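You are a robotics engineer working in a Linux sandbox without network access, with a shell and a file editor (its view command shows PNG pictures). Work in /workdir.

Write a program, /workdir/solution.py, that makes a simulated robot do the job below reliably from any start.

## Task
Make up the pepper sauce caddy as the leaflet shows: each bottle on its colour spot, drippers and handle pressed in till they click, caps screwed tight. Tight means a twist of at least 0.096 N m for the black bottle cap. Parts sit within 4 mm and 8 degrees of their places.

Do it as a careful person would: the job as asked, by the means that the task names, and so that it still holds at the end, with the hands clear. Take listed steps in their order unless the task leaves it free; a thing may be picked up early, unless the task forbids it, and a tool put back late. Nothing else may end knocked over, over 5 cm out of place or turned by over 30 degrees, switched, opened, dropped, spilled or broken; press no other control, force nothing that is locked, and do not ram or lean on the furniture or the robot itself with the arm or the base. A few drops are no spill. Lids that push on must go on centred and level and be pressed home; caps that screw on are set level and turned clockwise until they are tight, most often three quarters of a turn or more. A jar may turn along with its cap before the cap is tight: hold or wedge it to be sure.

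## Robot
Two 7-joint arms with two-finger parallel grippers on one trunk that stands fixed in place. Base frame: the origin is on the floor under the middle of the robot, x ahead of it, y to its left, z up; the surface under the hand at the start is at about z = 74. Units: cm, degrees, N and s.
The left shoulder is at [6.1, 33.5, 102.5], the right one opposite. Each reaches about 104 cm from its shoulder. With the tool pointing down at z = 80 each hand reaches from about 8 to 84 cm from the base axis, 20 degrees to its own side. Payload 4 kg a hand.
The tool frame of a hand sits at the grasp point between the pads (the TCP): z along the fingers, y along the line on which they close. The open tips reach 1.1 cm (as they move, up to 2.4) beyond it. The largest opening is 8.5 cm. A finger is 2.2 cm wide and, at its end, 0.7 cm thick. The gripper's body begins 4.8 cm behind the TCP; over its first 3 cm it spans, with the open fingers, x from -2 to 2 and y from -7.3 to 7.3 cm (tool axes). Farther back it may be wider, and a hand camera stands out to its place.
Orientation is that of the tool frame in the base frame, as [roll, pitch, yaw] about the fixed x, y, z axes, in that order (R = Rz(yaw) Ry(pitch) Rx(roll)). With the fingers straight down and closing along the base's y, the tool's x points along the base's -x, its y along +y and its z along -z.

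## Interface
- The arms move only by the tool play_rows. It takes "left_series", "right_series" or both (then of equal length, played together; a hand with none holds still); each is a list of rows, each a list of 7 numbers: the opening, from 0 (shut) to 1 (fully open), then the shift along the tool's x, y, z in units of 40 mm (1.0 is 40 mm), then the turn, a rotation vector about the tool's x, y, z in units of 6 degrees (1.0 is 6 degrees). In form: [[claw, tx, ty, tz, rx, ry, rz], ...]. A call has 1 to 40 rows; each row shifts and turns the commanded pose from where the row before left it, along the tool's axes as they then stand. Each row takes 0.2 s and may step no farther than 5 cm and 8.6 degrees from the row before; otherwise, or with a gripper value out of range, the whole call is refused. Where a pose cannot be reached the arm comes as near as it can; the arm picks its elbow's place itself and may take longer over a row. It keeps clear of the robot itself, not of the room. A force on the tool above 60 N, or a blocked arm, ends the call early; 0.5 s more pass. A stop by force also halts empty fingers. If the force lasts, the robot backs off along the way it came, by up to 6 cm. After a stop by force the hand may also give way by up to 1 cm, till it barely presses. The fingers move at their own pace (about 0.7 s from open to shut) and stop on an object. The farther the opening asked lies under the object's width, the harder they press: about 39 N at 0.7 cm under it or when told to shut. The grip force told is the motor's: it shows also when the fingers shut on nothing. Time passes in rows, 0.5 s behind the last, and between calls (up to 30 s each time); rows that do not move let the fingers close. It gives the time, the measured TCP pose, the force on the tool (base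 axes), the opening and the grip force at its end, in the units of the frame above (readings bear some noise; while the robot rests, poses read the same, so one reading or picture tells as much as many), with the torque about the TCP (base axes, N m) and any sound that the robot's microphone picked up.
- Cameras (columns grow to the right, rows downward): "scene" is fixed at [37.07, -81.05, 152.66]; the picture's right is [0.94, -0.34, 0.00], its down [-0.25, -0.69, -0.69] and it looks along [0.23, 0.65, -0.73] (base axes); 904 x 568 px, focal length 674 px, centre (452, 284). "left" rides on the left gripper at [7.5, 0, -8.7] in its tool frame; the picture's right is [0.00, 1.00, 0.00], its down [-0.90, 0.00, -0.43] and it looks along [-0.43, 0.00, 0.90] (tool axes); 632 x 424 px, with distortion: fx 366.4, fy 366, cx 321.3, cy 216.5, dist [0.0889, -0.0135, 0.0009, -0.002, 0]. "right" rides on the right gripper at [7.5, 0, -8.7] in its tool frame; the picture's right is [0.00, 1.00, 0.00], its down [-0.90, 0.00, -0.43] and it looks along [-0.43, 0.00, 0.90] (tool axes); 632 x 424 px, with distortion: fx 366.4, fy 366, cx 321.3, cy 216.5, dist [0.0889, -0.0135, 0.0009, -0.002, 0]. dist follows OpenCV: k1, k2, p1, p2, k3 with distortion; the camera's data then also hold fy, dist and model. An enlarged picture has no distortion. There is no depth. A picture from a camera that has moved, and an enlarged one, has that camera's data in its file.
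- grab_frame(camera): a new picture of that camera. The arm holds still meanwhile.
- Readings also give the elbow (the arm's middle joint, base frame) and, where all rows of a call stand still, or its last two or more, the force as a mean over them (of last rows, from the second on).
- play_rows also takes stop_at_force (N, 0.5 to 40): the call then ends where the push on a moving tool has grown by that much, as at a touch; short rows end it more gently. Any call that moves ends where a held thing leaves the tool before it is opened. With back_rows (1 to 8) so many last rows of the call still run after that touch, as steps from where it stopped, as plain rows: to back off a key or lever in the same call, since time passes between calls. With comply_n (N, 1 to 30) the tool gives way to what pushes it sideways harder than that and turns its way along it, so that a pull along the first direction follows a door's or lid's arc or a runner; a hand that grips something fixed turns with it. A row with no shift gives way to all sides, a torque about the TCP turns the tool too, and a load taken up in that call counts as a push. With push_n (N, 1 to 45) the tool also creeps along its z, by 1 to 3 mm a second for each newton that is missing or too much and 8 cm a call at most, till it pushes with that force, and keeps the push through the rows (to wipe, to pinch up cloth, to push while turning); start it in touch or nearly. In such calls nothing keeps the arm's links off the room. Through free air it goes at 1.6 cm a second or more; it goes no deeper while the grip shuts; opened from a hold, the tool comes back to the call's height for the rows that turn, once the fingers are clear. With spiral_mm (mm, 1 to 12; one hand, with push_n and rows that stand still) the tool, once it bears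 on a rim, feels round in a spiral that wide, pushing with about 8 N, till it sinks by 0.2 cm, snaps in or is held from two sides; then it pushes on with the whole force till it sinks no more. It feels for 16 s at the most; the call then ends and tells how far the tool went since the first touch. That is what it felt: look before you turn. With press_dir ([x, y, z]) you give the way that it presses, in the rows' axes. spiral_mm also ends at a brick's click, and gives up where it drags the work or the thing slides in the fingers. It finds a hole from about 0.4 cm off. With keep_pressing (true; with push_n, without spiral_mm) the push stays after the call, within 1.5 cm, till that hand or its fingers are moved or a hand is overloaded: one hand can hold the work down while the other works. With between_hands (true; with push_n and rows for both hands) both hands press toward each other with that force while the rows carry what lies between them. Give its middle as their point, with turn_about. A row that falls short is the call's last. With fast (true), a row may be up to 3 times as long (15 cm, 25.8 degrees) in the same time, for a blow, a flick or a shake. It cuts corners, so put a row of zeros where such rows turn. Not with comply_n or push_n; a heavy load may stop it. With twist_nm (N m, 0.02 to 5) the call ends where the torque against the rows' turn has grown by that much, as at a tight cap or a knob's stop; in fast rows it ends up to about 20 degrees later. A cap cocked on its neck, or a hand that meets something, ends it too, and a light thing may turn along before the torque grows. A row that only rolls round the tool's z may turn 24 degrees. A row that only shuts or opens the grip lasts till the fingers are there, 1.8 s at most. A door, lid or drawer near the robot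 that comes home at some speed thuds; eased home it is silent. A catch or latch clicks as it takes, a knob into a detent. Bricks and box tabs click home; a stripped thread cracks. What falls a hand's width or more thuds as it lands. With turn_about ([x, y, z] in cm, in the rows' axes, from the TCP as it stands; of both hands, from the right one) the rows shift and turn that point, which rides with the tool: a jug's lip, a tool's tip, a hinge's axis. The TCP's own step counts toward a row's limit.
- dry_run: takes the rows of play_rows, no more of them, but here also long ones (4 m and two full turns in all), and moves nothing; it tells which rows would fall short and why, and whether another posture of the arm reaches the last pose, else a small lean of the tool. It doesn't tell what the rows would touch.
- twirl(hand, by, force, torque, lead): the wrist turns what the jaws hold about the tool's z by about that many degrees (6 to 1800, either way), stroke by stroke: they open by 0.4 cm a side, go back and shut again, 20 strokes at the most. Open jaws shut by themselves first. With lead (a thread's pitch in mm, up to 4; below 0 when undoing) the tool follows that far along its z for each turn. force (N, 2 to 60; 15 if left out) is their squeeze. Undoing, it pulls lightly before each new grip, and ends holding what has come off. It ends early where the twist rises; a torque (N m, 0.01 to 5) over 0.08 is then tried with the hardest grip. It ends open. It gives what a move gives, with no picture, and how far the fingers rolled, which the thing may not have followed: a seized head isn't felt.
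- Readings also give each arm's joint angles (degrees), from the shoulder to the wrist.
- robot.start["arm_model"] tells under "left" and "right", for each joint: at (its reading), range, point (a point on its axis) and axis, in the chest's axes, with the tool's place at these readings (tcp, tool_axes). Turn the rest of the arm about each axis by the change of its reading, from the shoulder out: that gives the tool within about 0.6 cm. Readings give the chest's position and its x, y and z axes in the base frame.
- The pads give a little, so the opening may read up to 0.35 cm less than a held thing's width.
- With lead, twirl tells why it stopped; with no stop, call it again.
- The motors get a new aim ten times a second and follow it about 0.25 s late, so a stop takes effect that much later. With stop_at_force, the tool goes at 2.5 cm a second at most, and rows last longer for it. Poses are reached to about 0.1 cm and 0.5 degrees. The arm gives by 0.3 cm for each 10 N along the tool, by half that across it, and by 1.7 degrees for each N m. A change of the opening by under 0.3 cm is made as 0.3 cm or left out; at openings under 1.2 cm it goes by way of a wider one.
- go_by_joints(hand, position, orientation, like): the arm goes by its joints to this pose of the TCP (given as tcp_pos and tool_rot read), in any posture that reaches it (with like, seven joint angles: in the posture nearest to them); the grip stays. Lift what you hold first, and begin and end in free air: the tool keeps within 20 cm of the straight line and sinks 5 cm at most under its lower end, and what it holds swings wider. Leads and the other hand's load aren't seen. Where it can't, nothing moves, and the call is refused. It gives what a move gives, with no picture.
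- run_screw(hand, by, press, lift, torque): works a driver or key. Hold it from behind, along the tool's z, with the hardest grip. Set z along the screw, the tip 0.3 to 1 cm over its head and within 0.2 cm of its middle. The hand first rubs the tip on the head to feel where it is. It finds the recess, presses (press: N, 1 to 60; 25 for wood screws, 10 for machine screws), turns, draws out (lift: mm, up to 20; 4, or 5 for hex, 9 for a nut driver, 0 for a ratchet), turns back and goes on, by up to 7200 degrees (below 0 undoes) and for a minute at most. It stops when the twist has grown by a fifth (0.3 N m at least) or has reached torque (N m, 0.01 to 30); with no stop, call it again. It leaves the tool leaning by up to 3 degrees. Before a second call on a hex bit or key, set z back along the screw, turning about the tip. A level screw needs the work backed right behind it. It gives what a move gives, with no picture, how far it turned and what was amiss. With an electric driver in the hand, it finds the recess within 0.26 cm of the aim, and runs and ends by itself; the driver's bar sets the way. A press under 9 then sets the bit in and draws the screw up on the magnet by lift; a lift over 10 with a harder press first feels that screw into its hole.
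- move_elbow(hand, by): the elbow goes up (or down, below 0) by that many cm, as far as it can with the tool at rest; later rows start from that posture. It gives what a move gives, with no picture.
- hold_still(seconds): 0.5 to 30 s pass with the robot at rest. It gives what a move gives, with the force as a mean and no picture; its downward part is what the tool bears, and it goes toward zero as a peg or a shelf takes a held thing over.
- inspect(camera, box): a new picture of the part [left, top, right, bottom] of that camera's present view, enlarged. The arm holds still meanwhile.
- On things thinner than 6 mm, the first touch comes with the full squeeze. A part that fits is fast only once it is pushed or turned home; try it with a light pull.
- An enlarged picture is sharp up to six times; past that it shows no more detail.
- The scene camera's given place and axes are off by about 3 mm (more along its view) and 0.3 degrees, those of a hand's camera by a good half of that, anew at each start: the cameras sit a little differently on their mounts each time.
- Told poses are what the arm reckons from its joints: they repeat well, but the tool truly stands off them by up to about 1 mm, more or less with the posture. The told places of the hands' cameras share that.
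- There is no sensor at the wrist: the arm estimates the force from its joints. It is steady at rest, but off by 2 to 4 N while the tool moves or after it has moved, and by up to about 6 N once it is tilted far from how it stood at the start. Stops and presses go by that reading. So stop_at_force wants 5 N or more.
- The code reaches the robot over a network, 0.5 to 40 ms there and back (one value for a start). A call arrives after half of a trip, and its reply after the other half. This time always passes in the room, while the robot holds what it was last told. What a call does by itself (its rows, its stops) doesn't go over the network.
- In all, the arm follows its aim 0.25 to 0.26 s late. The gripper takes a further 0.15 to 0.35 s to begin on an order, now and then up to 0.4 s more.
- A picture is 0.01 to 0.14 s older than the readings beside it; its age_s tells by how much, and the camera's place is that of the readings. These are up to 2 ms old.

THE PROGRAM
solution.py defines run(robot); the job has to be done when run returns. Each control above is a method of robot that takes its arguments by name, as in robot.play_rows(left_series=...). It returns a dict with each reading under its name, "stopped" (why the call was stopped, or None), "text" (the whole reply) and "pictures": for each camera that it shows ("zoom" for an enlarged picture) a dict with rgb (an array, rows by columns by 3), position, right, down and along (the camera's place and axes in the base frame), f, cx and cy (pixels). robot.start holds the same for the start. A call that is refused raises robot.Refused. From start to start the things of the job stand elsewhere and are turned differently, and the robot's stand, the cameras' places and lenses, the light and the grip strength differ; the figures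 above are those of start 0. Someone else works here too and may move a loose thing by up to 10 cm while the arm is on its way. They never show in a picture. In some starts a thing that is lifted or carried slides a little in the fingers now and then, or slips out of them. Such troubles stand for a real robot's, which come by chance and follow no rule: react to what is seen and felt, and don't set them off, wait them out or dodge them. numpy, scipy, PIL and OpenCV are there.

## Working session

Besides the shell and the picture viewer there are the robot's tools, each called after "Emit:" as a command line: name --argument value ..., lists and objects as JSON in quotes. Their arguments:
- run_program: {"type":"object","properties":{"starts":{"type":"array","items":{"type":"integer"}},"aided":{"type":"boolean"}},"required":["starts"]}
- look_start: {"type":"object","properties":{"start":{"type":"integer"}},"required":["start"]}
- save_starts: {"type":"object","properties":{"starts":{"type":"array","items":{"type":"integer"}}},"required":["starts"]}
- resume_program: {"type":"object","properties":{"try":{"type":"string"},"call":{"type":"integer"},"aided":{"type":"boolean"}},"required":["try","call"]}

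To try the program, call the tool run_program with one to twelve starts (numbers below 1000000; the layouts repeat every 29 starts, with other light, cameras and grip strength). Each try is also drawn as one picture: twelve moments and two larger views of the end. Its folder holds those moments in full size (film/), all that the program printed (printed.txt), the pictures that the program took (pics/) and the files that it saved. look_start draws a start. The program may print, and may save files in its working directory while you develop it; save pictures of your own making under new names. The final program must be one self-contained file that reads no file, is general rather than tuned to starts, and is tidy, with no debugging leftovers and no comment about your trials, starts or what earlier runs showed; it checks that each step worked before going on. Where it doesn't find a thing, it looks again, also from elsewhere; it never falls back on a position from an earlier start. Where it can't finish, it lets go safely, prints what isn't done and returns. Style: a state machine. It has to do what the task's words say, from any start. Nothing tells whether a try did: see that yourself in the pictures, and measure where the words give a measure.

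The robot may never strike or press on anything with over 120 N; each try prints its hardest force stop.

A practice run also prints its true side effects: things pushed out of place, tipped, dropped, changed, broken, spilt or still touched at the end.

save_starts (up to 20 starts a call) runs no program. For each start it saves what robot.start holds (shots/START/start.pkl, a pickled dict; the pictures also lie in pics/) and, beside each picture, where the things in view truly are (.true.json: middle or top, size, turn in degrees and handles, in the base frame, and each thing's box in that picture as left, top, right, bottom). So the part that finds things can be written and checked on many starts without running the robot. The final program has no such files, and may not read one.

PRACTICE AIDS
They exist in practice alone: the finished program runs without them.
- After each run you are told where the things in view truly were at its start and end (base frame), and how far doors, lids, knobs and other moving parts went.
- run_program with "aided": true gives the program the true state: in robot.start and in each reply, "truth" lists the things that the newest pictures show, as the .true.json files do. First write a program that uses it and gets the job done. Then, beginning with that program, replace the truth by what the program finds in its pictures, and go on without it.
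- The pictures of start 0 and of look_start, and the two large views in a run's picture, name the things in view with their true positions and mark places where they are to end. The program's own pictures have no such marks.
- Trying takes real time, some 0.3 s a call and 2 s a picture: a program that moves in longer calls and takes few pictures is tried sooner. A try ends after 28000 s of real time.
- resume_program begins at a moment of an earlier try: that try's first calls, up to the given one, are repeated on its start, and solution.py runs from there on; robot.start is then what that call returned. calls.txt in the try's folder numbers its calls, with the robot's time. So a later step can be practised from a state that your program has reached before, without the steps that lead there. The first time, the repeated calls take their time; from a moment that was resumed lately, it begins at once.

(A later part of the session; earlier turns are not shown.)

View /workdir/tmp/a.png

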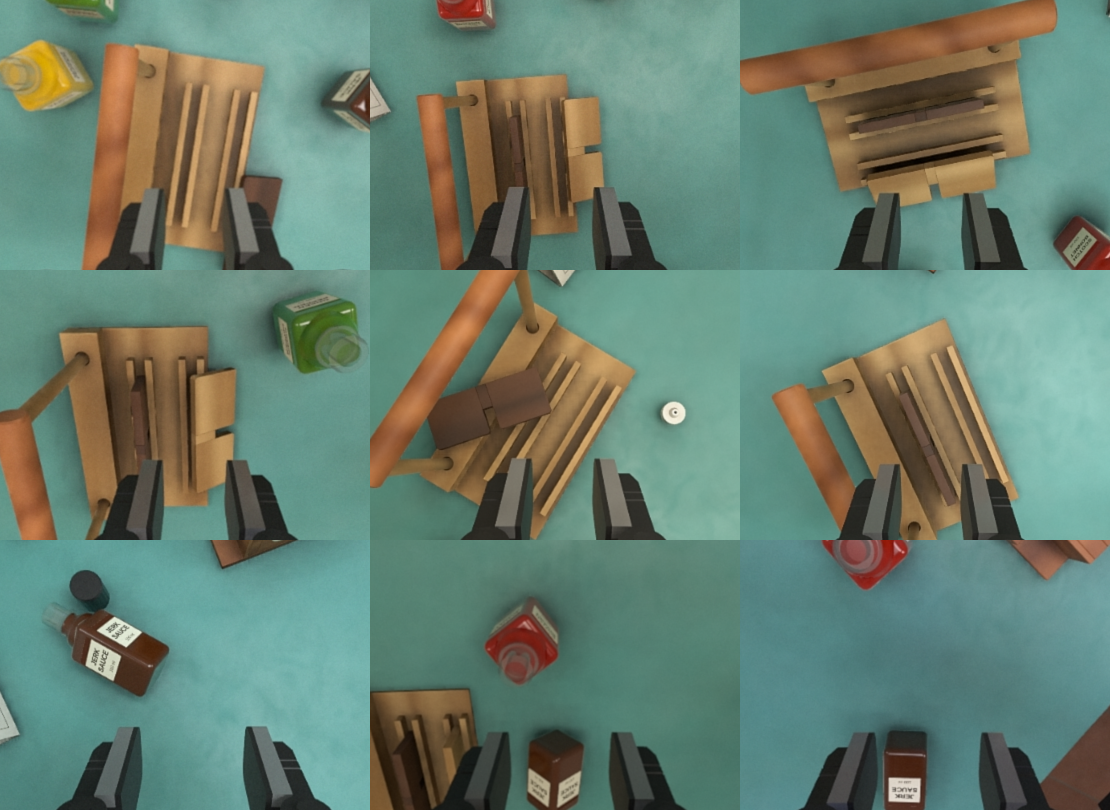

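```bash
cd /workdir && ls && wc -l src/*.py exp/*.py && cat build.py && cat src/a_geom.py src/b_fit.py
```

```text
build.py
exp
lg.sh
mont.py
pics
pm.py
runs
shots
sm.py
solution.py
src
start0
stats.py
tmp
    87 src/a_geom.py
   237 src/b_fit.py
   194 src/c_shapes.py
   228 src/d_arm.py
   135 src/e_kinds.py
   118 src/f_find.py
   196 src/g_plan.py
   587 src/h_job.py
    42 exp/base.py
    18 exp/bias.py
    16 exp/caps.py
    10 exp/data.py
   120 exp/dev.py
    54 exp/dims.py
    23 exp/drop.py
    21 exp/e1.py
    46 exp/e2.py
    34 exp/e3.py
     6 exp/ed.py
    39 exp/fake.py
    31 exp/lib.py
    31 exp/s1.py
     2 exp/short.py
    19 exp/slides.py
    21 exp/t_find.py
    17 exp/t_survey.py
    16 exp/tq.py
    24 exp/vis0.py
  2372 total
"usage: build.py [dev files...]  -> solution.py (src/*.py, then the dev files)"
import glob,sys
parts=sorted(glob.glob('/workdir/src/[a-z]_*.py'))+sys.argv[1:]
open('/workdir/solution.py','w').write(''.join(open(p).read() for p in parts))
compile(open('/workdir/solution.py').read(),'solution.py','exec')
import copy
import functools
import itertools

import cv2
import numpy as np
from scipy.spatial.transform import Rotation

# ----------------------------------------------------------------------------
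# Frames (cm, degrees; poses are 4 x 4 matrices)
# ----------------------------------------------------------------------------

X, Y, Z = np.eye(3)


def frame(position=(0, 0, 0), rotation=np.eye(3)):
    pose = np.eye(4)
    pose[:3, :3], pose[:3, 3] = rotation, position
    return pose


def shift(x=0.0, y=0.0, z=0.0):
    return frame((x, y, z))


def turn(x=0.0, y=0.0, z=0.0):
    """The turn by a rotation vector given in degrees."""
    return frame(rotation=cv2.Rodrigues(np.radians([x, y, z], dtype=float))[0])


def nudge(six):
    return shift(*six[:3]) @ turn(*six[3:])


def inverse(pose):
    return frame(-pose[:3, :3].T @ pose[:3, 3], pose[:3, :3].T)


def apply(pose, points):
    return np.asarray(points, float) @ pose[:3, :3].T + pose[:3, 3]


def rotation_vector(pose):
    return Rotation.from_matrix(pose[:3, :3]).as_rotvec(degrees=True)


def numbers_of(pose):
    return np.concatenate([pose[:3, 3], rotation_vector(pose)])


def heading(pose):
    return float(np.degrees(np.arctan2(pose[1, 0], pose[0, 0])))


def lean(pose):
    """The angle between a frame's z axis and the vertical."""
    return float(np.degrees(np.arccos(min(1.0, abs(pose[2, 2])))))


def wrap(angle, period=360.0):
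    return (angle + period / 2) % period - period / 2


def norm(vectors):
    return np.linalg.norm(vectors, axis=-1)


def unit(vectors):
    return vectors / np.maximum(norm(vectors), 1e-9)[..., None]


def apart(a, b):
    """The level distance between two poses."""
    return float(norm(a[:2, 3] - b[:2, 3]))


def mirrored(*values):
    return itertools.product(*[(-v, v) for v in values])


def lattice(xs, ys, zs):
    return np.array(list(itertools.product(xs, ys, zs)), float)


def circle(radius, height, count=12):
    angles = np.linspace(0, 2 * np.pi, count, endpoint=False)
    return np.stack([radius * np.cos(angles), radius * np.sin(angles), np.full(count, height)], 1)


# ----------------------------------------------------------------------------
# Shapes, pictures, and the fit of a shape's edges to pictures
# ----------------------------------------------------------------------------

class Shape:
    """A rigid thing: the edges that show in a picture, and its solids (glass hides nothing)."""

    def __init__(self, spacing):
        self.spacing = spacing
        self.points, self.tangents = np.zeros((0, 3)), np.zeros((0, 3))
        self.rods, self.boxes, self.drums, self.glass = [], [], [], []

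    def _add(self, points, tangents):
        self.points = np.vstack([self.points, points])
        self.tangents = np.vstack([self.tangents, np.broadcast_to(tangents, points.shape)])

    def _along(self, a, b):
        count = max(1, int(norm(b - a) / self.spacing))
        return a + np.outer((np.arange(count) + 1) / (count + 1), b - a)

    def line(self, *corners):
        corners = np.array(corners, float)
        for a, b in zip(corners, corners[1:]):
            self._add(self._along(a, b), unit(b - a))

    def ring(self, centre, radius, u=X, v=Y, count=12):
        count = max(count, int(2 * np.pi * radius / self.spacing))
        angles = np.linspace(0, 2 * np.pi, count, endpoint=False)[:, None]
        self._add(centre + radius * (np.cos(angles) * u + np.sin(angles) * v),
                  np.cos(angles) * v - np.sin(angles) * u)

    def rod(self, a, b, radius):
        """The two outlines of a cylinder, which depend on where it is seen from."""
        a, b = np.array(a, float), np.array(b, float)
        self.rods.append((self._along(a, b), unit(b - a), radius))

    def box(self, a, b):
        self.boxes.append((np.minimum(a, b), np.maximum(a, b)))

    def block(self, a, b):
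        """A box whose top shows its four edges."""
        self.box(a, b)
        self.line((a[0], a[1], b[2]), (b[0], a[1], b[2]), b, (a[0], b[1], b[2]), (a[0], a[1], b[2]))

    def drum(self, radius, bottom, top):
        self.drums.append((radius, bottom, top))

    def edges(self, eye):
        points, tangents = [self.points], [self.tangents]
        for axis_points, axis, radius in self.rods:
            across = eye - axis_points[0]
            across -= axis * (across @ axis)
            cosine = min(0.99, radius / max(norm(across), 1e-6))
            for side in (-1, 1):
                sideways = side * np.sqrt(1 - cosine ** 2) * np.cross(axis, unit(across))
                points.append(axis_points + radius * (cosine * unit(across) + sideways))
                tangents.append(np.broadcast_to(axis, axis_points.shape))
        return np.vstack(points), np.vstack(tangents)

    def hides(self, points, eye, grow=-0.02):
        """Which of the points the solids hide from the eye (all in the shape's frame)."""
        ray = eye - points
        ray = np.where(np.abs(ray) < 1e-9, 1e-9, ray)
        hidden = np.zeros(len(points), bool)
        for low, high in self.boxes:
            a, b = (low - grow - points) / ray, (high + grow - points) / ray
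            enter, leave = np.minimum(a, b).max(1), np.maximum(a, b).min(1)
            hidden |= np.maximum(enter, 0) < np.minimum(leave, 1)
        for radius, bottom, top in self.drums:
            a, b = (bottom - grow - points[:, 2]) / ray[:, 2], (top + grow - points[:, 2]) / ray[:, 2]
            enter, leave = np.maximum(np.minimum(a, b), 0), np.minimum(np.maximum(a, b), 1)
            nearest = -(points[:, :2] * ray[:, :2]).sum(1) / (ray[:, :2] ** 2).sum(1)
            nearest = np.minimum(np.maximum(nearest, enter), leave)
            hidden |= (enter < leave) & (norm(points[:, :2] + nearest[:, None] * ray[:, :2]) < radius + grow)
        return hidden

    def distance(self, points):
        """How far each point is from the nearest solid (below zero inside it)."""
        beyond = [np.abs(points - (low + high) / 2) - (high - low) / 2 for low, high in self.boxes]
        beyond += [np.stack([norm(points[..., :2]) - radius,
                             np.abs(points[..., 2] - (bottom + top) / 2) - (top - bottom) / 2], -1)
                   for radius, bottom, top in self.drums + self.glass]
        return np.min([norm(np.maximum(b, 0)) + np.minimum(b.max(-1), 0) for b in beyond], 0)

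    def clouds(self, count=2):
        """For each solid, points on its outside."""
        angles = np.radians(np.arange(0, 360, 45))
        return ([lattice(*np.linspace(low, high, count).T) for low, high in self.boxes]
                + [np.array([(radius * np.cos(a), radius * np.sin(a), z) for a in angles for z in (bottom, top)])
                   for radius, bottom, top in self.drums + self.glass])


class View:
    """A picture with its camera's pose (x right, y down, z along) and what stands in the way."""

    def __init__(self, picture, mount=np.eye(4)):
        axes = np.array([picture[k] for k in ("right", "down", "along")], float).T
        self.told = frame(picture["position"], Rotation.from_matrix(axes).as_matrix())
        self.pose = self.told @ mount
        self.rgb = picture["rgb"].astype(np.float32)
        self.focal = np.array([picture["f"], picture.get("fy", picture["f"])], float)
        self.centre = np.array([picture["cx"], picture["cy"]], float) - 0.5
        self.distortion = picture.get("dist")
        self.size = np.array(self.rgb.shape[1::-1])
        self.blockers = []

    @property
    def eye(self):
        return self.pose[:3, 3]

    def seen_from(self, pose):
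        """The same view with its poses given in another frame."""
        view, back = copy.copy(self), inverse(pose)
        view.pose = back @ self.pose
        view.blockers = [(shape, back @ at, grow) for shape, at, grow in self.blockers]
        return view

    def project(self, points):
        local = (points - self.eye) @ self.pose[:3, :3]
        xy = np.clip(local[..., :2] / np.maximum(local[..., 2:], 1e-3), -1.6, 1.6)
        if self.distortion is not None:
            k1, k2, p1, p2, k3 = self.distortion
            x, y, r2 = xy[..., 0], xy[..., 1], np.minimum((xy ** 2).sum(-1), 2.0)
            gain = 1 + r2 * (k1 + r2 * (k2 + r2 * k3))
            xy = np.stack([x * gain + 2 * p1 * x * y + p2 * (r2 + 2 * x * x),
                           y * gain + p1 * (r2 + 2 * y * y) + 2 * p2 * x * y], -1)
        return xy * self.focal + self.centre

    def scale(self, point):
        """Pixels per cm at a point."""
        return self.focal[0] / max(1.0, (point - self.eye) @ self.pose[:3, 2])

    def inside(self, pixels, margin=2):
        return ((pixels >= margin) & (pixels < self.size - 1 - margin)).all(-1)

    def sees(self, points, margin=2):
        seen = self.inside(self.project(points), margin)
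        for shape, pose, grow in self.blockers:
            back = inverse(pose)
            seen[seen] = ~shape.hides(apply(back, points[seen]), apply(back, self.eye), grow)
        return seen

    def sample(self, pixels, image=None):
        flat = pixels.reshape(len(pixels), -1, 2).astype(np.float32)
        image = self.rgb if image is None else image
        values = cv2.remap(image, flat, None, cv2.INTER_LINEAR, borderMode=cv2.BORDER_REPLICATE)
        return values.reshape(pixels.shape[:-1] + image.shape[2:])


class EdgeProbe:
    """How strong an edge is at each distance across a shape's expected edges in one picture."""

    STEPS = 24

    def __init__(self, view, shape, pose, span):
        eye = apply(inverse(pose), view.eye)
        local, tangents = shape.edges(eye)
        points = apply(pose, local)
        pixels = view.project(points)
        scale = view.scale(points.mean(0))
        along = (view.project(points + 0.01 * tangents @ pose[:3, :3].T) - pixels) / (0.01 * scale)
        keep = view.sees(points, 5) & ~shape.hides(local, eye) & (norm(along) > 0.2)
        self.view, self.local, self.pixels, self.keep = view, local[keep], pixels[keep], keep
        self.count = int(keep.sum())
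        self.step = max(0.5, span * scale / self.STEPS)
        self.pixel = 1 / scale
        along = unit(along[keep])
        self.normal = along[:, ::-1] * [1, -1]
        if not self.count:
            return
        across = np.arange(-self.STEPS - 6, self.STEPS + 7) * self.step
        width = np.linspace(-1, 1, 7) * min(5.0, 0.25 * shape.spacing * scale)
        grid = (self.pixels[:, None, None] + across[:, None, None] * self.normal[:, None, None]
                + width[:, None] * along[:, None, None])
        profile = view.sample(grid).mean(2)
        profile = cv2.GaussianBlur(profile, (9, 1), max(0.8, 1.0 / self.step))
        slope = norm(profile[:, 2:] - profile[:, :-2]) / (2 * min(self.step, 1.0))
        slope = slope[:, 4:-4] * 120 / (60 + profile[:, 5:-5].mean(2))
        left, middle, right = slope[:, :-2], slope[:, 1:-1], slope[:, 2:]
        is_peak = (middle >= left) & (middle > right)
        between = 0.5 * (left - right) / np.minimum(left + right - 2 * middle, -1e-6)
        self.places = (np.arange(-self.STEPS, self.STEPS + 1) + between * is_peak) * self.step * self.pixel
        self.strength = is_peak * middle ** 2 / (middle ** 2 + 5.0 ** 2)

    def offsets(self, pose):
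        """How far (cm) the edges of the shape in this pose lie across from the probed ones."""
        return ((self.view.project(apply(pose, self.local)) - self.pixels) * self.normal).sum(1) * self.pixel


def fit_edges(views, shape, pose_of, spread, tolerance=0.03, start=None):
    """Fits pose_of(numbers) to the pictures; spread is the doubt about each number.

    Gives the numbers, the share of the edges that the pictures bear out, and the numbers' doubt."""
    spread = np.array(spread, float)
    numbers = np.zeros(len(spread)) if start is None else np.array(start, float)
    trials = np.random.default_rng(0).normal(size=(1500, len(spread)))
    support, doubt = 0.0, spread
    for stage, span in enumerate((None, 6 * tolerance, 4 * tolerance)):
        pose = pose_of(numbers)
        moved = [pose_of(numbers + step) for step in np.diag(spread * 0.01)]
        if span is None:
            corners = shape.edges(10 * Z)[0]
            reach = norm(np.hstack([apply(m, corners) - apply(pose, corners) for m in moved]))
            span = max(8 * tolerance, 200 * np.percentile(reach, 75))
        probes = [p for p in (EdgeProbe(v, shape, pose, span) for v in views) if p.count]
        if sum(p.count for p in probes) < 8:
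            return numbers, 0.0, spread
        slopes = np.vstack([np.stack([p.offsets(m) * 100 for m in moved], 1) for p in probes])
        places, strength = np.vstack([p.places for p in probes]), np.vstack([p.strength for p in probes])
        sharp = np.concatenate([np.full(p.count, max(tolerance, 0.9 * p.pixel)) for p in probes])
        prior, change = numbers / spread, np.zeros(len(spread))
        if stage == 0:
            cell = np.concatenate([np.full(p.count, p.step * p.pixel) for p in probes])
            rows = np.arange(len(cell))
            for size, blur in ((1.0, 3.0), (0.4, 1.8), (0.15, 1.2)):
                field = np.pad(cv2.GaussianBlur(strength, (13, 1), blur), ((0, 0), (1, 1)))
                guesses = change + size * trials * (np.arange(len(trials)) > 0)[:, None]
                columns = np.rint(guesses @ slopes.T / cell).astype(int) + EdgeProbe.STEPS + 1
                score = field[rows, np.clip(columns, 0, field.shape[1] - 1)].mean(1)
                change = guesses[np.argmax(score * np.exp(-0.01 * norm(prior + guesses) ** 2))]
        for widen in (2.5, 2.0, 1.5, 1.2, 1.0, 1.0):
            misses = places - (slopes @ change)[:, None]
            pull = strength * np.exp(-0.5 * (misses / (widen * sharp[:, None])) ** 2)
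            best = np.arange(len(pull)), pull.argmax(1)
            weight = pull[best] / (1.5 * sharp) ** 2
            normal = slopes.T @ (slopes * weight[:, None]) + np.eye(len(spread))
            change = change + np.linalg.solve(normal, slopes.T @ (weight * misses[best]) - prior - change)
        numbers = numbers + change * spread
        support, doubt = float(pull[best].mean()), np.sqrt(np.diag(np.linalg.inv(normal))) * spread
    return numbers, support, doubt


def best_of(fits):
    """Of several (support, pose), the pose that the pictures bear out best."""
    return max(fits, key=lambda fit: fit[0])[1]
```

```bash
cd /workdir && cat src/c_shapes.py src/d_arm.py
```

```text
# ----------------------------------------------------------------------------
# The kit's parts (each with its origin in the middle of its foot) and the hand
# ----------------------------------------------------------------------------

FLOOR, RIM = 0.8, 5.2                       # heights in the caddy
CELL = 2.7                                  # a colour spot lies this far from both dividers
SOCKET, SOCKET_TOP = 7.4, 3.4
PLATE_HEIGHT = 4.4
RACK_FLOOR, RACK_PITCH = 0.4, 4.5
COLLAR, MOUTH = 9.5, 11.2                   # heights on a bottle
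PLUG, FLANGE_TOP, NOZZLE_TOP = 0.8, 1.6, 2.0
CAP_HEIGHT, CAP_WIDTH = 3.2, 3.0
BAR = 15.0                                  # height of the handle's bar over its feet
LEAFLET_SLOPE = np.array([0.577, 0, 1])


def caddy_shape():
    shape = Shape(0.4)
    inner, groove = 4.955, 0.465
    for signs in mirrored(1, 1):
        m = np.array([*signs, 1])
        shape.line(*m * [(6.0, 0, RIM), (6.0, groove, RIM), (inner, groove, RIM), (inner, inner, RIM),
                         (groove, inner, RIM), (groove, 5.45, RIM), (0, 5.45, RIM)])
        shape.line(*m * [(0, 5.95, RIM), (6.4, 5.95, RIM), (6.4, 0, RIM)])
        shape.line(*m * [(6.4, 5.95, FLOOR), (8.6, 5.95, FLOOR), (8.6, 1.6, FLOOR)])
        shape.line(*m * [(6.4, 1.6, SOCKET_TOP), (8.6, 1.6, SOCKET_TOP), (8.6, 0, SOCKET_TOP)])
        shape.line(*m * [(inner, groove, RIM), (inner, groove, FLOOR), (inner, inner, FLOOR),
                         (groove, inner, FLOOR), (groove, inner, RIM)])
        for on_floor, on_wall in ((1.617, 1.27), (1.17, 0.87)):
            shape.ring(m * (CELL, CELL, FLOOR + 0.02), on_floor)
            shape.ring(m * (CELL, 5.98, 3.05), on_wall, X, Z)
        shape.box(m * (inner, groove, 0), m * (6.4, 5.95, RIM))
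        shape.box(m * (groove, inner, 0), m * (6.4, 5.95, RIM))
    for side in (-1, 1):
        shape.box((side * 6.0, -5.95, 0), (side * 6.4, 5.95, RIM))
        shape.box((-6.4, side * 5.45, 0), (6.4, side * 5.95, RIM))
        shape.box((side * 6.4, -1.6, 0), (side * 8.6, 1.6, SOCKET_TOP))
        shape.ring((side * SOCKET, 0, SOCKET_TOP), 0.567)
    shape.box((-8.6, -5.95, 0), (8.6, 5.95, FLOOR))
    return shape


def divider_shape(half, slot_on_top):
    shape = Shape(0.2)
    thick, top, slot = 0.405, PLATE_HEIGHT, 0.465
    for signs in mirrored(1, 1):
        m = np.array([*signs, 1])
        inner = 0.6 if slot_on_top else 0.0
        shape.line(*m * [(inner, thick, top), (half, thick, top), (half, thick, 0), (0.6, thick, 0)])
    for side in (-1, 1):
        across = [(half, top), (half, 0)] + [(0.6, top)] * slot_on_top
        for x, z in across:
            shape.line((side * x, -thick, z), (side * x, thick, z))
            shape.line((side * x, -0.7 * thick, z), (side * x, 0.7 * thick, z))
        shape.box((side * slot, -thick, 0), (side * half, thick, top))
        mouth = top if slot_on_top else 0.0
        shape.line(*[(x, side * thick, z) for x, z in ((-slot, mouth), (-slot, top / 2), (slot, top / 2), (slot, mouth))])
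    low = 0 if slot_on_top else top / 2
    shape.box((-half, -thick, low), (half, thick, low + top / 2))
    return shape


def rack_shape():
    shape = Shape(0.5)
    shape.block((-9.5, -6, 0), (9.5, 6, RACK_FLOOR))
    shape.block((-9.5, 3, 0), (9.5, 6, 2.4))
    for side in (-1, 1):
        shape.ring((side * SOCKET, RACK_PITCH, 2.4), 0.6)
        for middle in (-RACK_PITCH, 0):
            shape.block((-7, middle + side * 0.5, 0), (7, middle + side * 1.1, 1.6))
    return shape


def strip_shape():
    shape = Shape(0.5)
    shape.block((-9, -2, 0), (9, 2, 1.2))
    return shape


def leaflet_shape():
    """A sheet that leans back from its lower edge."""
    shape = Shape(1.0)
    top = LEAFLET_SLOPE * 25.7
    shape.line(top - 21 * Y, -21 * Y, 21 * Y, top + 21 * Y)
    for height in np.arange(0, top[2], 1.5):
        shape.box(LEAFLET_SLOPE * height - 21 * Y, (top[0] + 8, 21, height + 1.5))
    return shape


def handle_shape():
    shape = Shape(0.35)
    for side in (-1, 1):
        x = side * SOCKET
        shape.rod((x, 0, 0.2), (x, 0, BAR - 0.9), 0.49)
        shape.ring((side * 8.1, 0, BAR), 0.9, Y, Z)
        shape.ring((x, 0, 0.15), 0.48, count=60)
        shape.box((x - 0.33, -0.33, 0), (x + 0.33, 0.33, BAR))
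        shape.box((x - 0.45, -0.15, 0), (x + 0.45, 0.15, BAR))
        shape.box((x - 0.15, -0.45, 0), (x + 0.15, 0.45, BAR))
    shape.rod((-8.1, 0, BAR), (8.1, 0, BAR), 0.9)
    shape.box((-8.1, -0.63, BAR - 0.63), (8.1, 0.63, BAR + 0.63))
    return shape


def bottle_shape():
    shape = Shape(0.2)
    for quarter in range(4):
        side = turn(z=90 * quarter)
        shape.line(*apply(side, [(2.115, -1.52, 2.95), (2.115, 1.52, 2.95), (2.115, 1.52, 5.85),
                                 (2.115, -1.52, 5.85), (2.115, -1.52, 2.95)]))
        shape.rod(*apply(side, [(1.62, 1.62, 0.8), (1.62, 1.62, 7.0)]), 0.46)
    for radius in (0.7, 1.1):
        shape.ring((0, 0, MOUTH), radius)
        shape.rod((0, 0, COLLAR + 0.1), (0, 0, MOUTH), radius)
    shape.ring((0, 0, COLLAR), 1.346)
    shape.box((-2.1, -1.6, 0), (2.1, 1.6, 7.3))
    shape.box((-1.6, -2.1, 0), (1.6, 2.1, 7.3))
    shape.drum(1.7, 0, 8.3)
    shape.glass = [(1.35, 8.3, COLLAR), (1.1, COLLAR, MOUTH)]
    return shape


def dripper_shape():
    shape = Shape(0.12)
    for height, radius in ((PLUG, 1.058), (FLANGE_TOP, 1.058), (FLANGE_TOP, 0.5), (NOZZLE_TOP, 0.305),
                           (NOZZLE_TOP, 0.127), (0.12, 0.645)):
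        shape.ring((0, 0, height), radius)
    shape.rod((0, 0, PLUG), (0, 0, FLANGE_TOP), 1.058)
    shape.drum(1.058, PLUG, FLANGE_TOP)
    shape.drum(0.645, 0.12, PLUG)
    shape.drum(0.3, 0, NOZZLE_TOP)
    return shape


def cap_shape():
    shape = Shape(0.15)
    for height, radius in ((0, 1.484), (CAP_HEIGHT - 0.16, 1.452), (CAP_HEIGHT, 1.365)):
        shape.ring((0, 0, height), radius)
    shape.rod((0, 0, 0), (0, 0, 2.8), 1.483)
    shape.drum(1.45, 0, CAP_HEIGHT - 0.17)
    return shape


def finger_tip(width):
    """How far the fingertips reach beyond the TCP at this opening."""
    return np.sqrt(5.75 ** 2 - (width / 2 - 0.55) ** 2) - 3.3


def fingers_shape(width):
    """The fingers as the hand's camera sees them, in the tool's frame."""
    shape = Shape(0.15)
    pad, tip = width / 2 + 0.02, finger_tip(width)
    for side in (-1, 1):
        m = np.array([1, side, 1])
        for back in (0.155, 0.67):
            shape.line(*m * [(1.1, pad + back, tip - 3.74), (1.1, pad + back, tip - 0.3)])
        shape.line(*m * [(1.1, pad + 0.155, tip - 3.74), (1.1, pad + 0.67, tip - 3.74)])
        shape.line(*m * [(0.87, pad + 0.1, tip), (0.87, pad + 0.65, tip)])
        shape.line(*m * [(-1.08, pad, tip - 0.6), (-1.08, pad, tip - 3.2)])
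        shape.line(*m * [(0.7, pad, tip), (-0.7, pad, tip)])
    return shape


def fingers_cover(width):
    """What the fingers hide from the hand's camera."""
    shape = Shape(1.0)
    pad, tip = width / 2, finger_tip(width)
    for side in (-1, 1):
        m = np.array([1, side, 1])
        shape.box(m * (-1.1, pad, tip - 3.8), m * (1.1, pad + 0.7, tip))
        shape.box(m * (-0.8, pad + 0.6, tip - 4.0), m * (0.8, pad + 1.5, tip - 0.8))
        shape.box(m * (-2.0, pad + 0.15, -8.0), m * (2.0, 7.5, tip - 3.6))
    return shape


@functools.lru_cache(None)
def hand_balls(width):
    """The hand as balls (x, y, z, radius) in the tool's frame."""
    pad, tip = width / 2, finger_tip(width)
    swing = np.arctan2(4.4, 3.7) - np.arccos((pad - 0.55) / 5.75)
    knuckle = np.array([3.06 + 3.17 * np.cos(swing + 0.12), -8.35 - 3.17 * np.sin(swing + 0.12)])
    links = [((pad + 0.38, tip - 0.38), (pad + 0.38, tip - 3.4), 0.72, 0.4),
             ((pad + 0.9, tip - 1.5), (pad + 2.2, tip - 4.8), 0.4, 0.6),
             ((pad + 2.57, tip - 5.1), knuckle, 0.7, 0.65),
             ((pad + 0.77, tip - 4.45), (1.32, -7.75), 1.35, 0.6),
             (knuckle, (3.06, -8.35), 0.9, 0.7)]
    balls = [(side_x * x, side_y * y, z, radius) for a, b, x, radius in links
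             for y, z in np.linspace(a, b, 4) for side_x, side_y in mirrored(1, 1)]
    balls += [(0, y, -8.4, 2.2) for y in (-2, 0, 2)] + [(0, 0, z, 3.9) for z in range(-12, -33, -4)]
    balls += [(8.2, 0, -10.2, 3.0), (5, 0, -11.5, 1.5), (-4.5, 0, -11.5, 2.9)]
    balls += [(6, y, -17, 2.2) for y in (-3, 0, 3)]
    return np.array(balls)


# ----------------------------------------------------------------------------
# One arm with its gripper and camera
# ----------------------------------------------------------------------------

TABLE = 74.0
FULL_OPENING = 8.5
GIVE = 0.055            # cm by which the arm is sent deeper than it stands, for each N of a push
DOWN = turn(y=180)


class Trouble(Exception):
    """A step did not work."""


def upright(yaw, pitch=0.0, roll=0.0):
    """The turn of a tool that points down; pitch swings the fingers toward the camera's side."""
    return turn(z=yaw) @ turn(x=roll, y=pitch) @ DOWN


def split(pose):
    """A tool's turn as its lean (a level rotation vector) and its yaw."""
    axis = np.cross(Z, -pose[:3, 2])
    tilt = unit(axis) * np.degrees(np.arctan2(norm(axis), -pose[2, 2]))
    return tilt, heading(turn(*-tilt) @ pose @ DOWN)


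def line(start, end, step=4.0, spin=None):
    """The poses after start on the straight way to end, in steps of at most step cm."""
    (tilt_a, yaw_a), (tilt_b, yaw_b) = split(start), split(end)
    yaw = wrap(yaw_b - yaw_a)
    if spin is not None:
        yaw = spin + wrap(yaw - spin)
    way, tilt = end[:3, 3] - start[:3, 3], tilt_b - tilt_a
    count = int(np.ceil(max(norm(way) / step, np.hypot(yaw, norm(tilt)) / min(7.8, 4 * step), 1)))
    return [shift(*start[:3, 3] + share * way) @ turn(*tilt_a + share * tilt) @ upright(yaw_a + share * yaw)
            for share in np.arange(1, count + 1) / count]


def through(poses, step):
    return [pose for a, b in zip(poses, poses[1:]) for pose in line(a, b, step)]


class Arm:
    def __init__(self, robot, side):
        self.robot, self.side = robot, side
        model = robot.start["arm_model"][side]
        chest = frame(robot.start["chest position"], np.array(robot.start["chest axes"]).T)
        joints = apply(chest, model["point"] + [model["tcp"]])
        self.shoulder = joints[1]
        self.upper, self.fore, self.hand = norm(np.diff(joints[[1, 3, 5, 7]], axis=0))
        self.reach = self.upper + self.fore - 1.3
        self.roll_sense = np.sign(np.dot(model["axis"][6], model["tool_axes"][2]))
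        self.outward = np.sign(self.shoulder[1])
        self.clicks = 0
        self.read(robot.start)
        self.aim, self.opening = self.pose, min(self.width, FULL_OPENING)
        self.lens = View(robot.start["pictures"][side])
        self.camera, self.mount = inverse(self.pose) @ self.lens.told, np.eye(4)
        self.held, self.held_width = None, 0.0

    def read(self, reply):
        self.pose = frame(reply[self.side + "_tcp_pos"],
                          Rotation.from_euler("xyz", reply[self.side + "_tool_rot"], degrees=True).as_matrix())
        self.width = reply[self.side + "_gripper_width"]
        self.force = np.array(reply[self.side + "_ft_force"])
        self.twist = reply[self.side + "_ft_torque"][2]
        self.joints = reply[self.side + "_joint angles"]
        self.stopped = reply["stopped"]
        self.clicks += reply["text"].count("snap")

    def call(self, control, **arguments):
        try:
            reply = getattr(self.robot, control)(**arguments)
        except self.robot.Refused as refusal:
            raise Trouble(f"{control} was refused: {refusal}") from refusal
        if self.side + "_tcp_pos" in reply:
            self.read(reply)
        return reply

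    # Reach

    def wrist(self, pose):
        return pose[:3, 3] - self.hand * pose[:3, 2]

    def posture(self, pose):
        """With the elbow up: the stretch (cm), the upper arm's rise, the forearm's heading,
        the wrist's bend, and its twist (zero with the camera away from the elbow)."""
        way = self.wrist(pose) - self.shoulder
        stretch, ahead = norm(way), unit(way)
        along = min(self.upper, (self.upper ** 2 - self.fore ** 2 + stretch ** 2) / (2 * stretch))
        upper = along * ahead + np.sqrt(self.upper ** 2 - along ** 2) * unit(Z - ahead[2] * ahead)
        fore = unit(way - upper) @ pose[:3, :3]
        return (stretch, *np.degrees([np.arctan2(upper[2], upper[:2] @ unit(way[:2])), np.arctan2(way[1], way[0]),
                                      np.arccos(fore[2]), np.arctan2(fore[1], fore[0])]))

    def strain(self, pose):
        """How awkward a pose is: zero if easy, infinite if out of reach."""
        stretch, rise, _, bend, twist = self.posture(pose)
        if not (33 < stretch < self.reach and rise < 84 and 20 < bend < 110 and abs(twist) < 145):
            return np.inf
        beyond = [(stretch - self.reach + 4) / 3, (rise - 72) / 10, (40 - bend) / 15, (bend - 98) / 10,
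                  (abs(twist) - 100) / 35]
        return float((np.maximum(beyond, 0) ** 2).sum())

    def within_reach(self, pose):
        """The pose, drawn toward the shoulder as far as the arm needs."""
        for _ in range(40):
            stretch, _, _, bend, _ = self.posture(pose)
            if stretch < self.reach + 0.2 and bend < 111:
                break
            pose = shift(*0.5 * unit((self.shoulder - self.wrist(pose))[:2])) @ pose
        return pose

    def spin_to(self, pose):
        """About how far the tool has to yaw to get there without passing the wrist's stop."""
        _, _, bearing, _, _ = self.posture(self.pose)
        _, _, new_bearing, _, new_twist = self.posture(pose)
        return new_twist + self.roll_sense * self.joints[6] + wrap(new_bearing - bearing)

    # Moves

    def miss(self):
        """How far the tool stands from where it was sent (cm, degrees)."""
        off = inverse(self.aim) @ self.pose
        return float(norm(off[:3, 3])), float(norm(rotation_vector(off)))

    def follow(self, path, **options):
        """Plays the poses as rows. Tells whether the call ran to its end."""
        steps = [inverse(a) @ b for a, b in zip([self.aim] + path, path)]
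        rows = [[float(v) for v in (self.opening / FULL_OPENING, *s[:3, 3] / 4, *rotation_vector(s) / 6)]
                for s in steps]
        self.aim = path[-1]
        for first in range(0, len(rows), 40):
            self.call("play_rows", **{self.side + "_series": rows[first:first + 40]}, **options)
            if self.stopped or "push_n" in options:
                self.aim = self.pose
            if self.has_lost_load():
                raise Trouble(f"the {self.held.kind.name} slipped out of the fingers")
            if self.stopped:
                return False
        return True

    def go(self, path, **options):
        """Follows a path through free air to its end."""
        for _ in range(3):
            if not self.follow(path, **options):
                raise Trouble(f"the {self.side} arm was stopped: {self.stopped}")
            distance, angle = self.miss()
            if distance < 0.25 and angle < 1.2:
                return
            self.aim, path = self.pose, line(self.pose, path[-1], 1.0)
            if distance > 3 or angle > 10:
                break
        if distance > 0.6 or angle > 3:
            raise Trouble(f"the {self.side} arm fell short by {distance:.1f} cm and {angle:.0f} degrees")

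    def move(self, pose, step=3.0, **options):
        self.go(line(self.aim, pose, step), **options)

    def unwind(self, pose):
        """Goes to a pose by the joints, into the posture with the upper arm ahead and the elbow up."""
        angles = Rotation.from_matrix(pose[:3, :3]).as_euler("xyz", degrees=True)
        self.call("go_by_joints", hand=self.side, position=pose[:3, 3].tolist(), orientation=angles.tolist(),
                  like=[0, 25, 0, 80, 0, 80, float(-self.roll_sense * self.posture(pose)[4])])
        self.aim = self.pose

    def settle(self, pose, points, tolerance=0.035):
        """Corrects the aim until points that ride with the tool are level with their places at this pose."""
        self.move(pose, 1.0)
        for _ in range(5):
            now = apply(self.pose, points)
            if norm((apply(pose, points) - now)[:, :2]).max() < tolerance:
                return
            centre = shift(*now.mean(0))
            error = numbers_of(inverse(centre) @ pose @ inverse(self.pose) @ centre)
            self.follow([centre @ nudge(0.8 * error) @ inverse(centre) @ self.aim])

    def set_opening(self, width):
        self.opening = float(np.clip(width, 0, FULL_OPENING))
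        self.follow([self.aim])

    def bear_down(self, force, path):
        """Presses straight down along a path and keeps the push."""
        self.follow(path, push_n=float(force), press_dir=(-Z @ self.pose[:3, :3]).tolist(), keep_pressing=True)

    def ease_off(self, force):
        self.follow(line(self.aim, shift(z=GIVE * force) @ self.aim, 1.0))
        self.aim = self.pose

    def push_down(self, force):
        self.bear_down(force, [self.aim] * 7)
        self.ease_off(force)

    def has_lost_load(self):
        return self.held is not None and self.width < self.held_width - 0.45

    # Pictures

    def covered(self, view):
        """Marks what this hand and its load hide in a view."""
        view.blockers.append((fingers_cover(self.width), self.pose, 0.15))
        if self.held:
            view.blockers.append((self.held.kind.shape, self.held.pose, 0.1))
        return view

    def look(self, points=None):
        """A picture from the hand; given points, it is enlarged round them."""
        if points is None:
            picture = self.call("grab_frame", camera=self.side)["pictures"][self.side]
        else:
            self.lens.pose, size = self.pose @ self.camera @ self.mount, self.lens.size
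            pixels = np.clip(self.lens.project(points), 0, size)
            half = np.clip(((np.ptp(pixels, axis=0) + 16) / size).max(), 1 / 6, 1) * size / 2
            middle = np.clip((pixels.min(0) + pixels.max(0)) / 2, half, size - half)
            box = [int(v) for v in (*middle - half, *middle + half)]
            picture = self.call("inspect", camera=self.side, box=box)["pictures"]["zoom"]
        return self.covered(View(picture, self.mount))

    def calibrate(self):
        """Finds how the camera truly sits on its mount from the fingers in its first picture."""
        view = View(self.robot.start["pictures"][self.side])
        numbers, support, _ = fit_edges([view], fingers_shape(self.width),
                                        lambda n: view.told @ inverse(self.camera @ nudge(n)), [0.17] * 6, 0.02)
        if support > 0.5:
            self.mount = nudge(numbers)
        return self.covered(View(self.robot.start["pictures"][self.side], self.mount))
```

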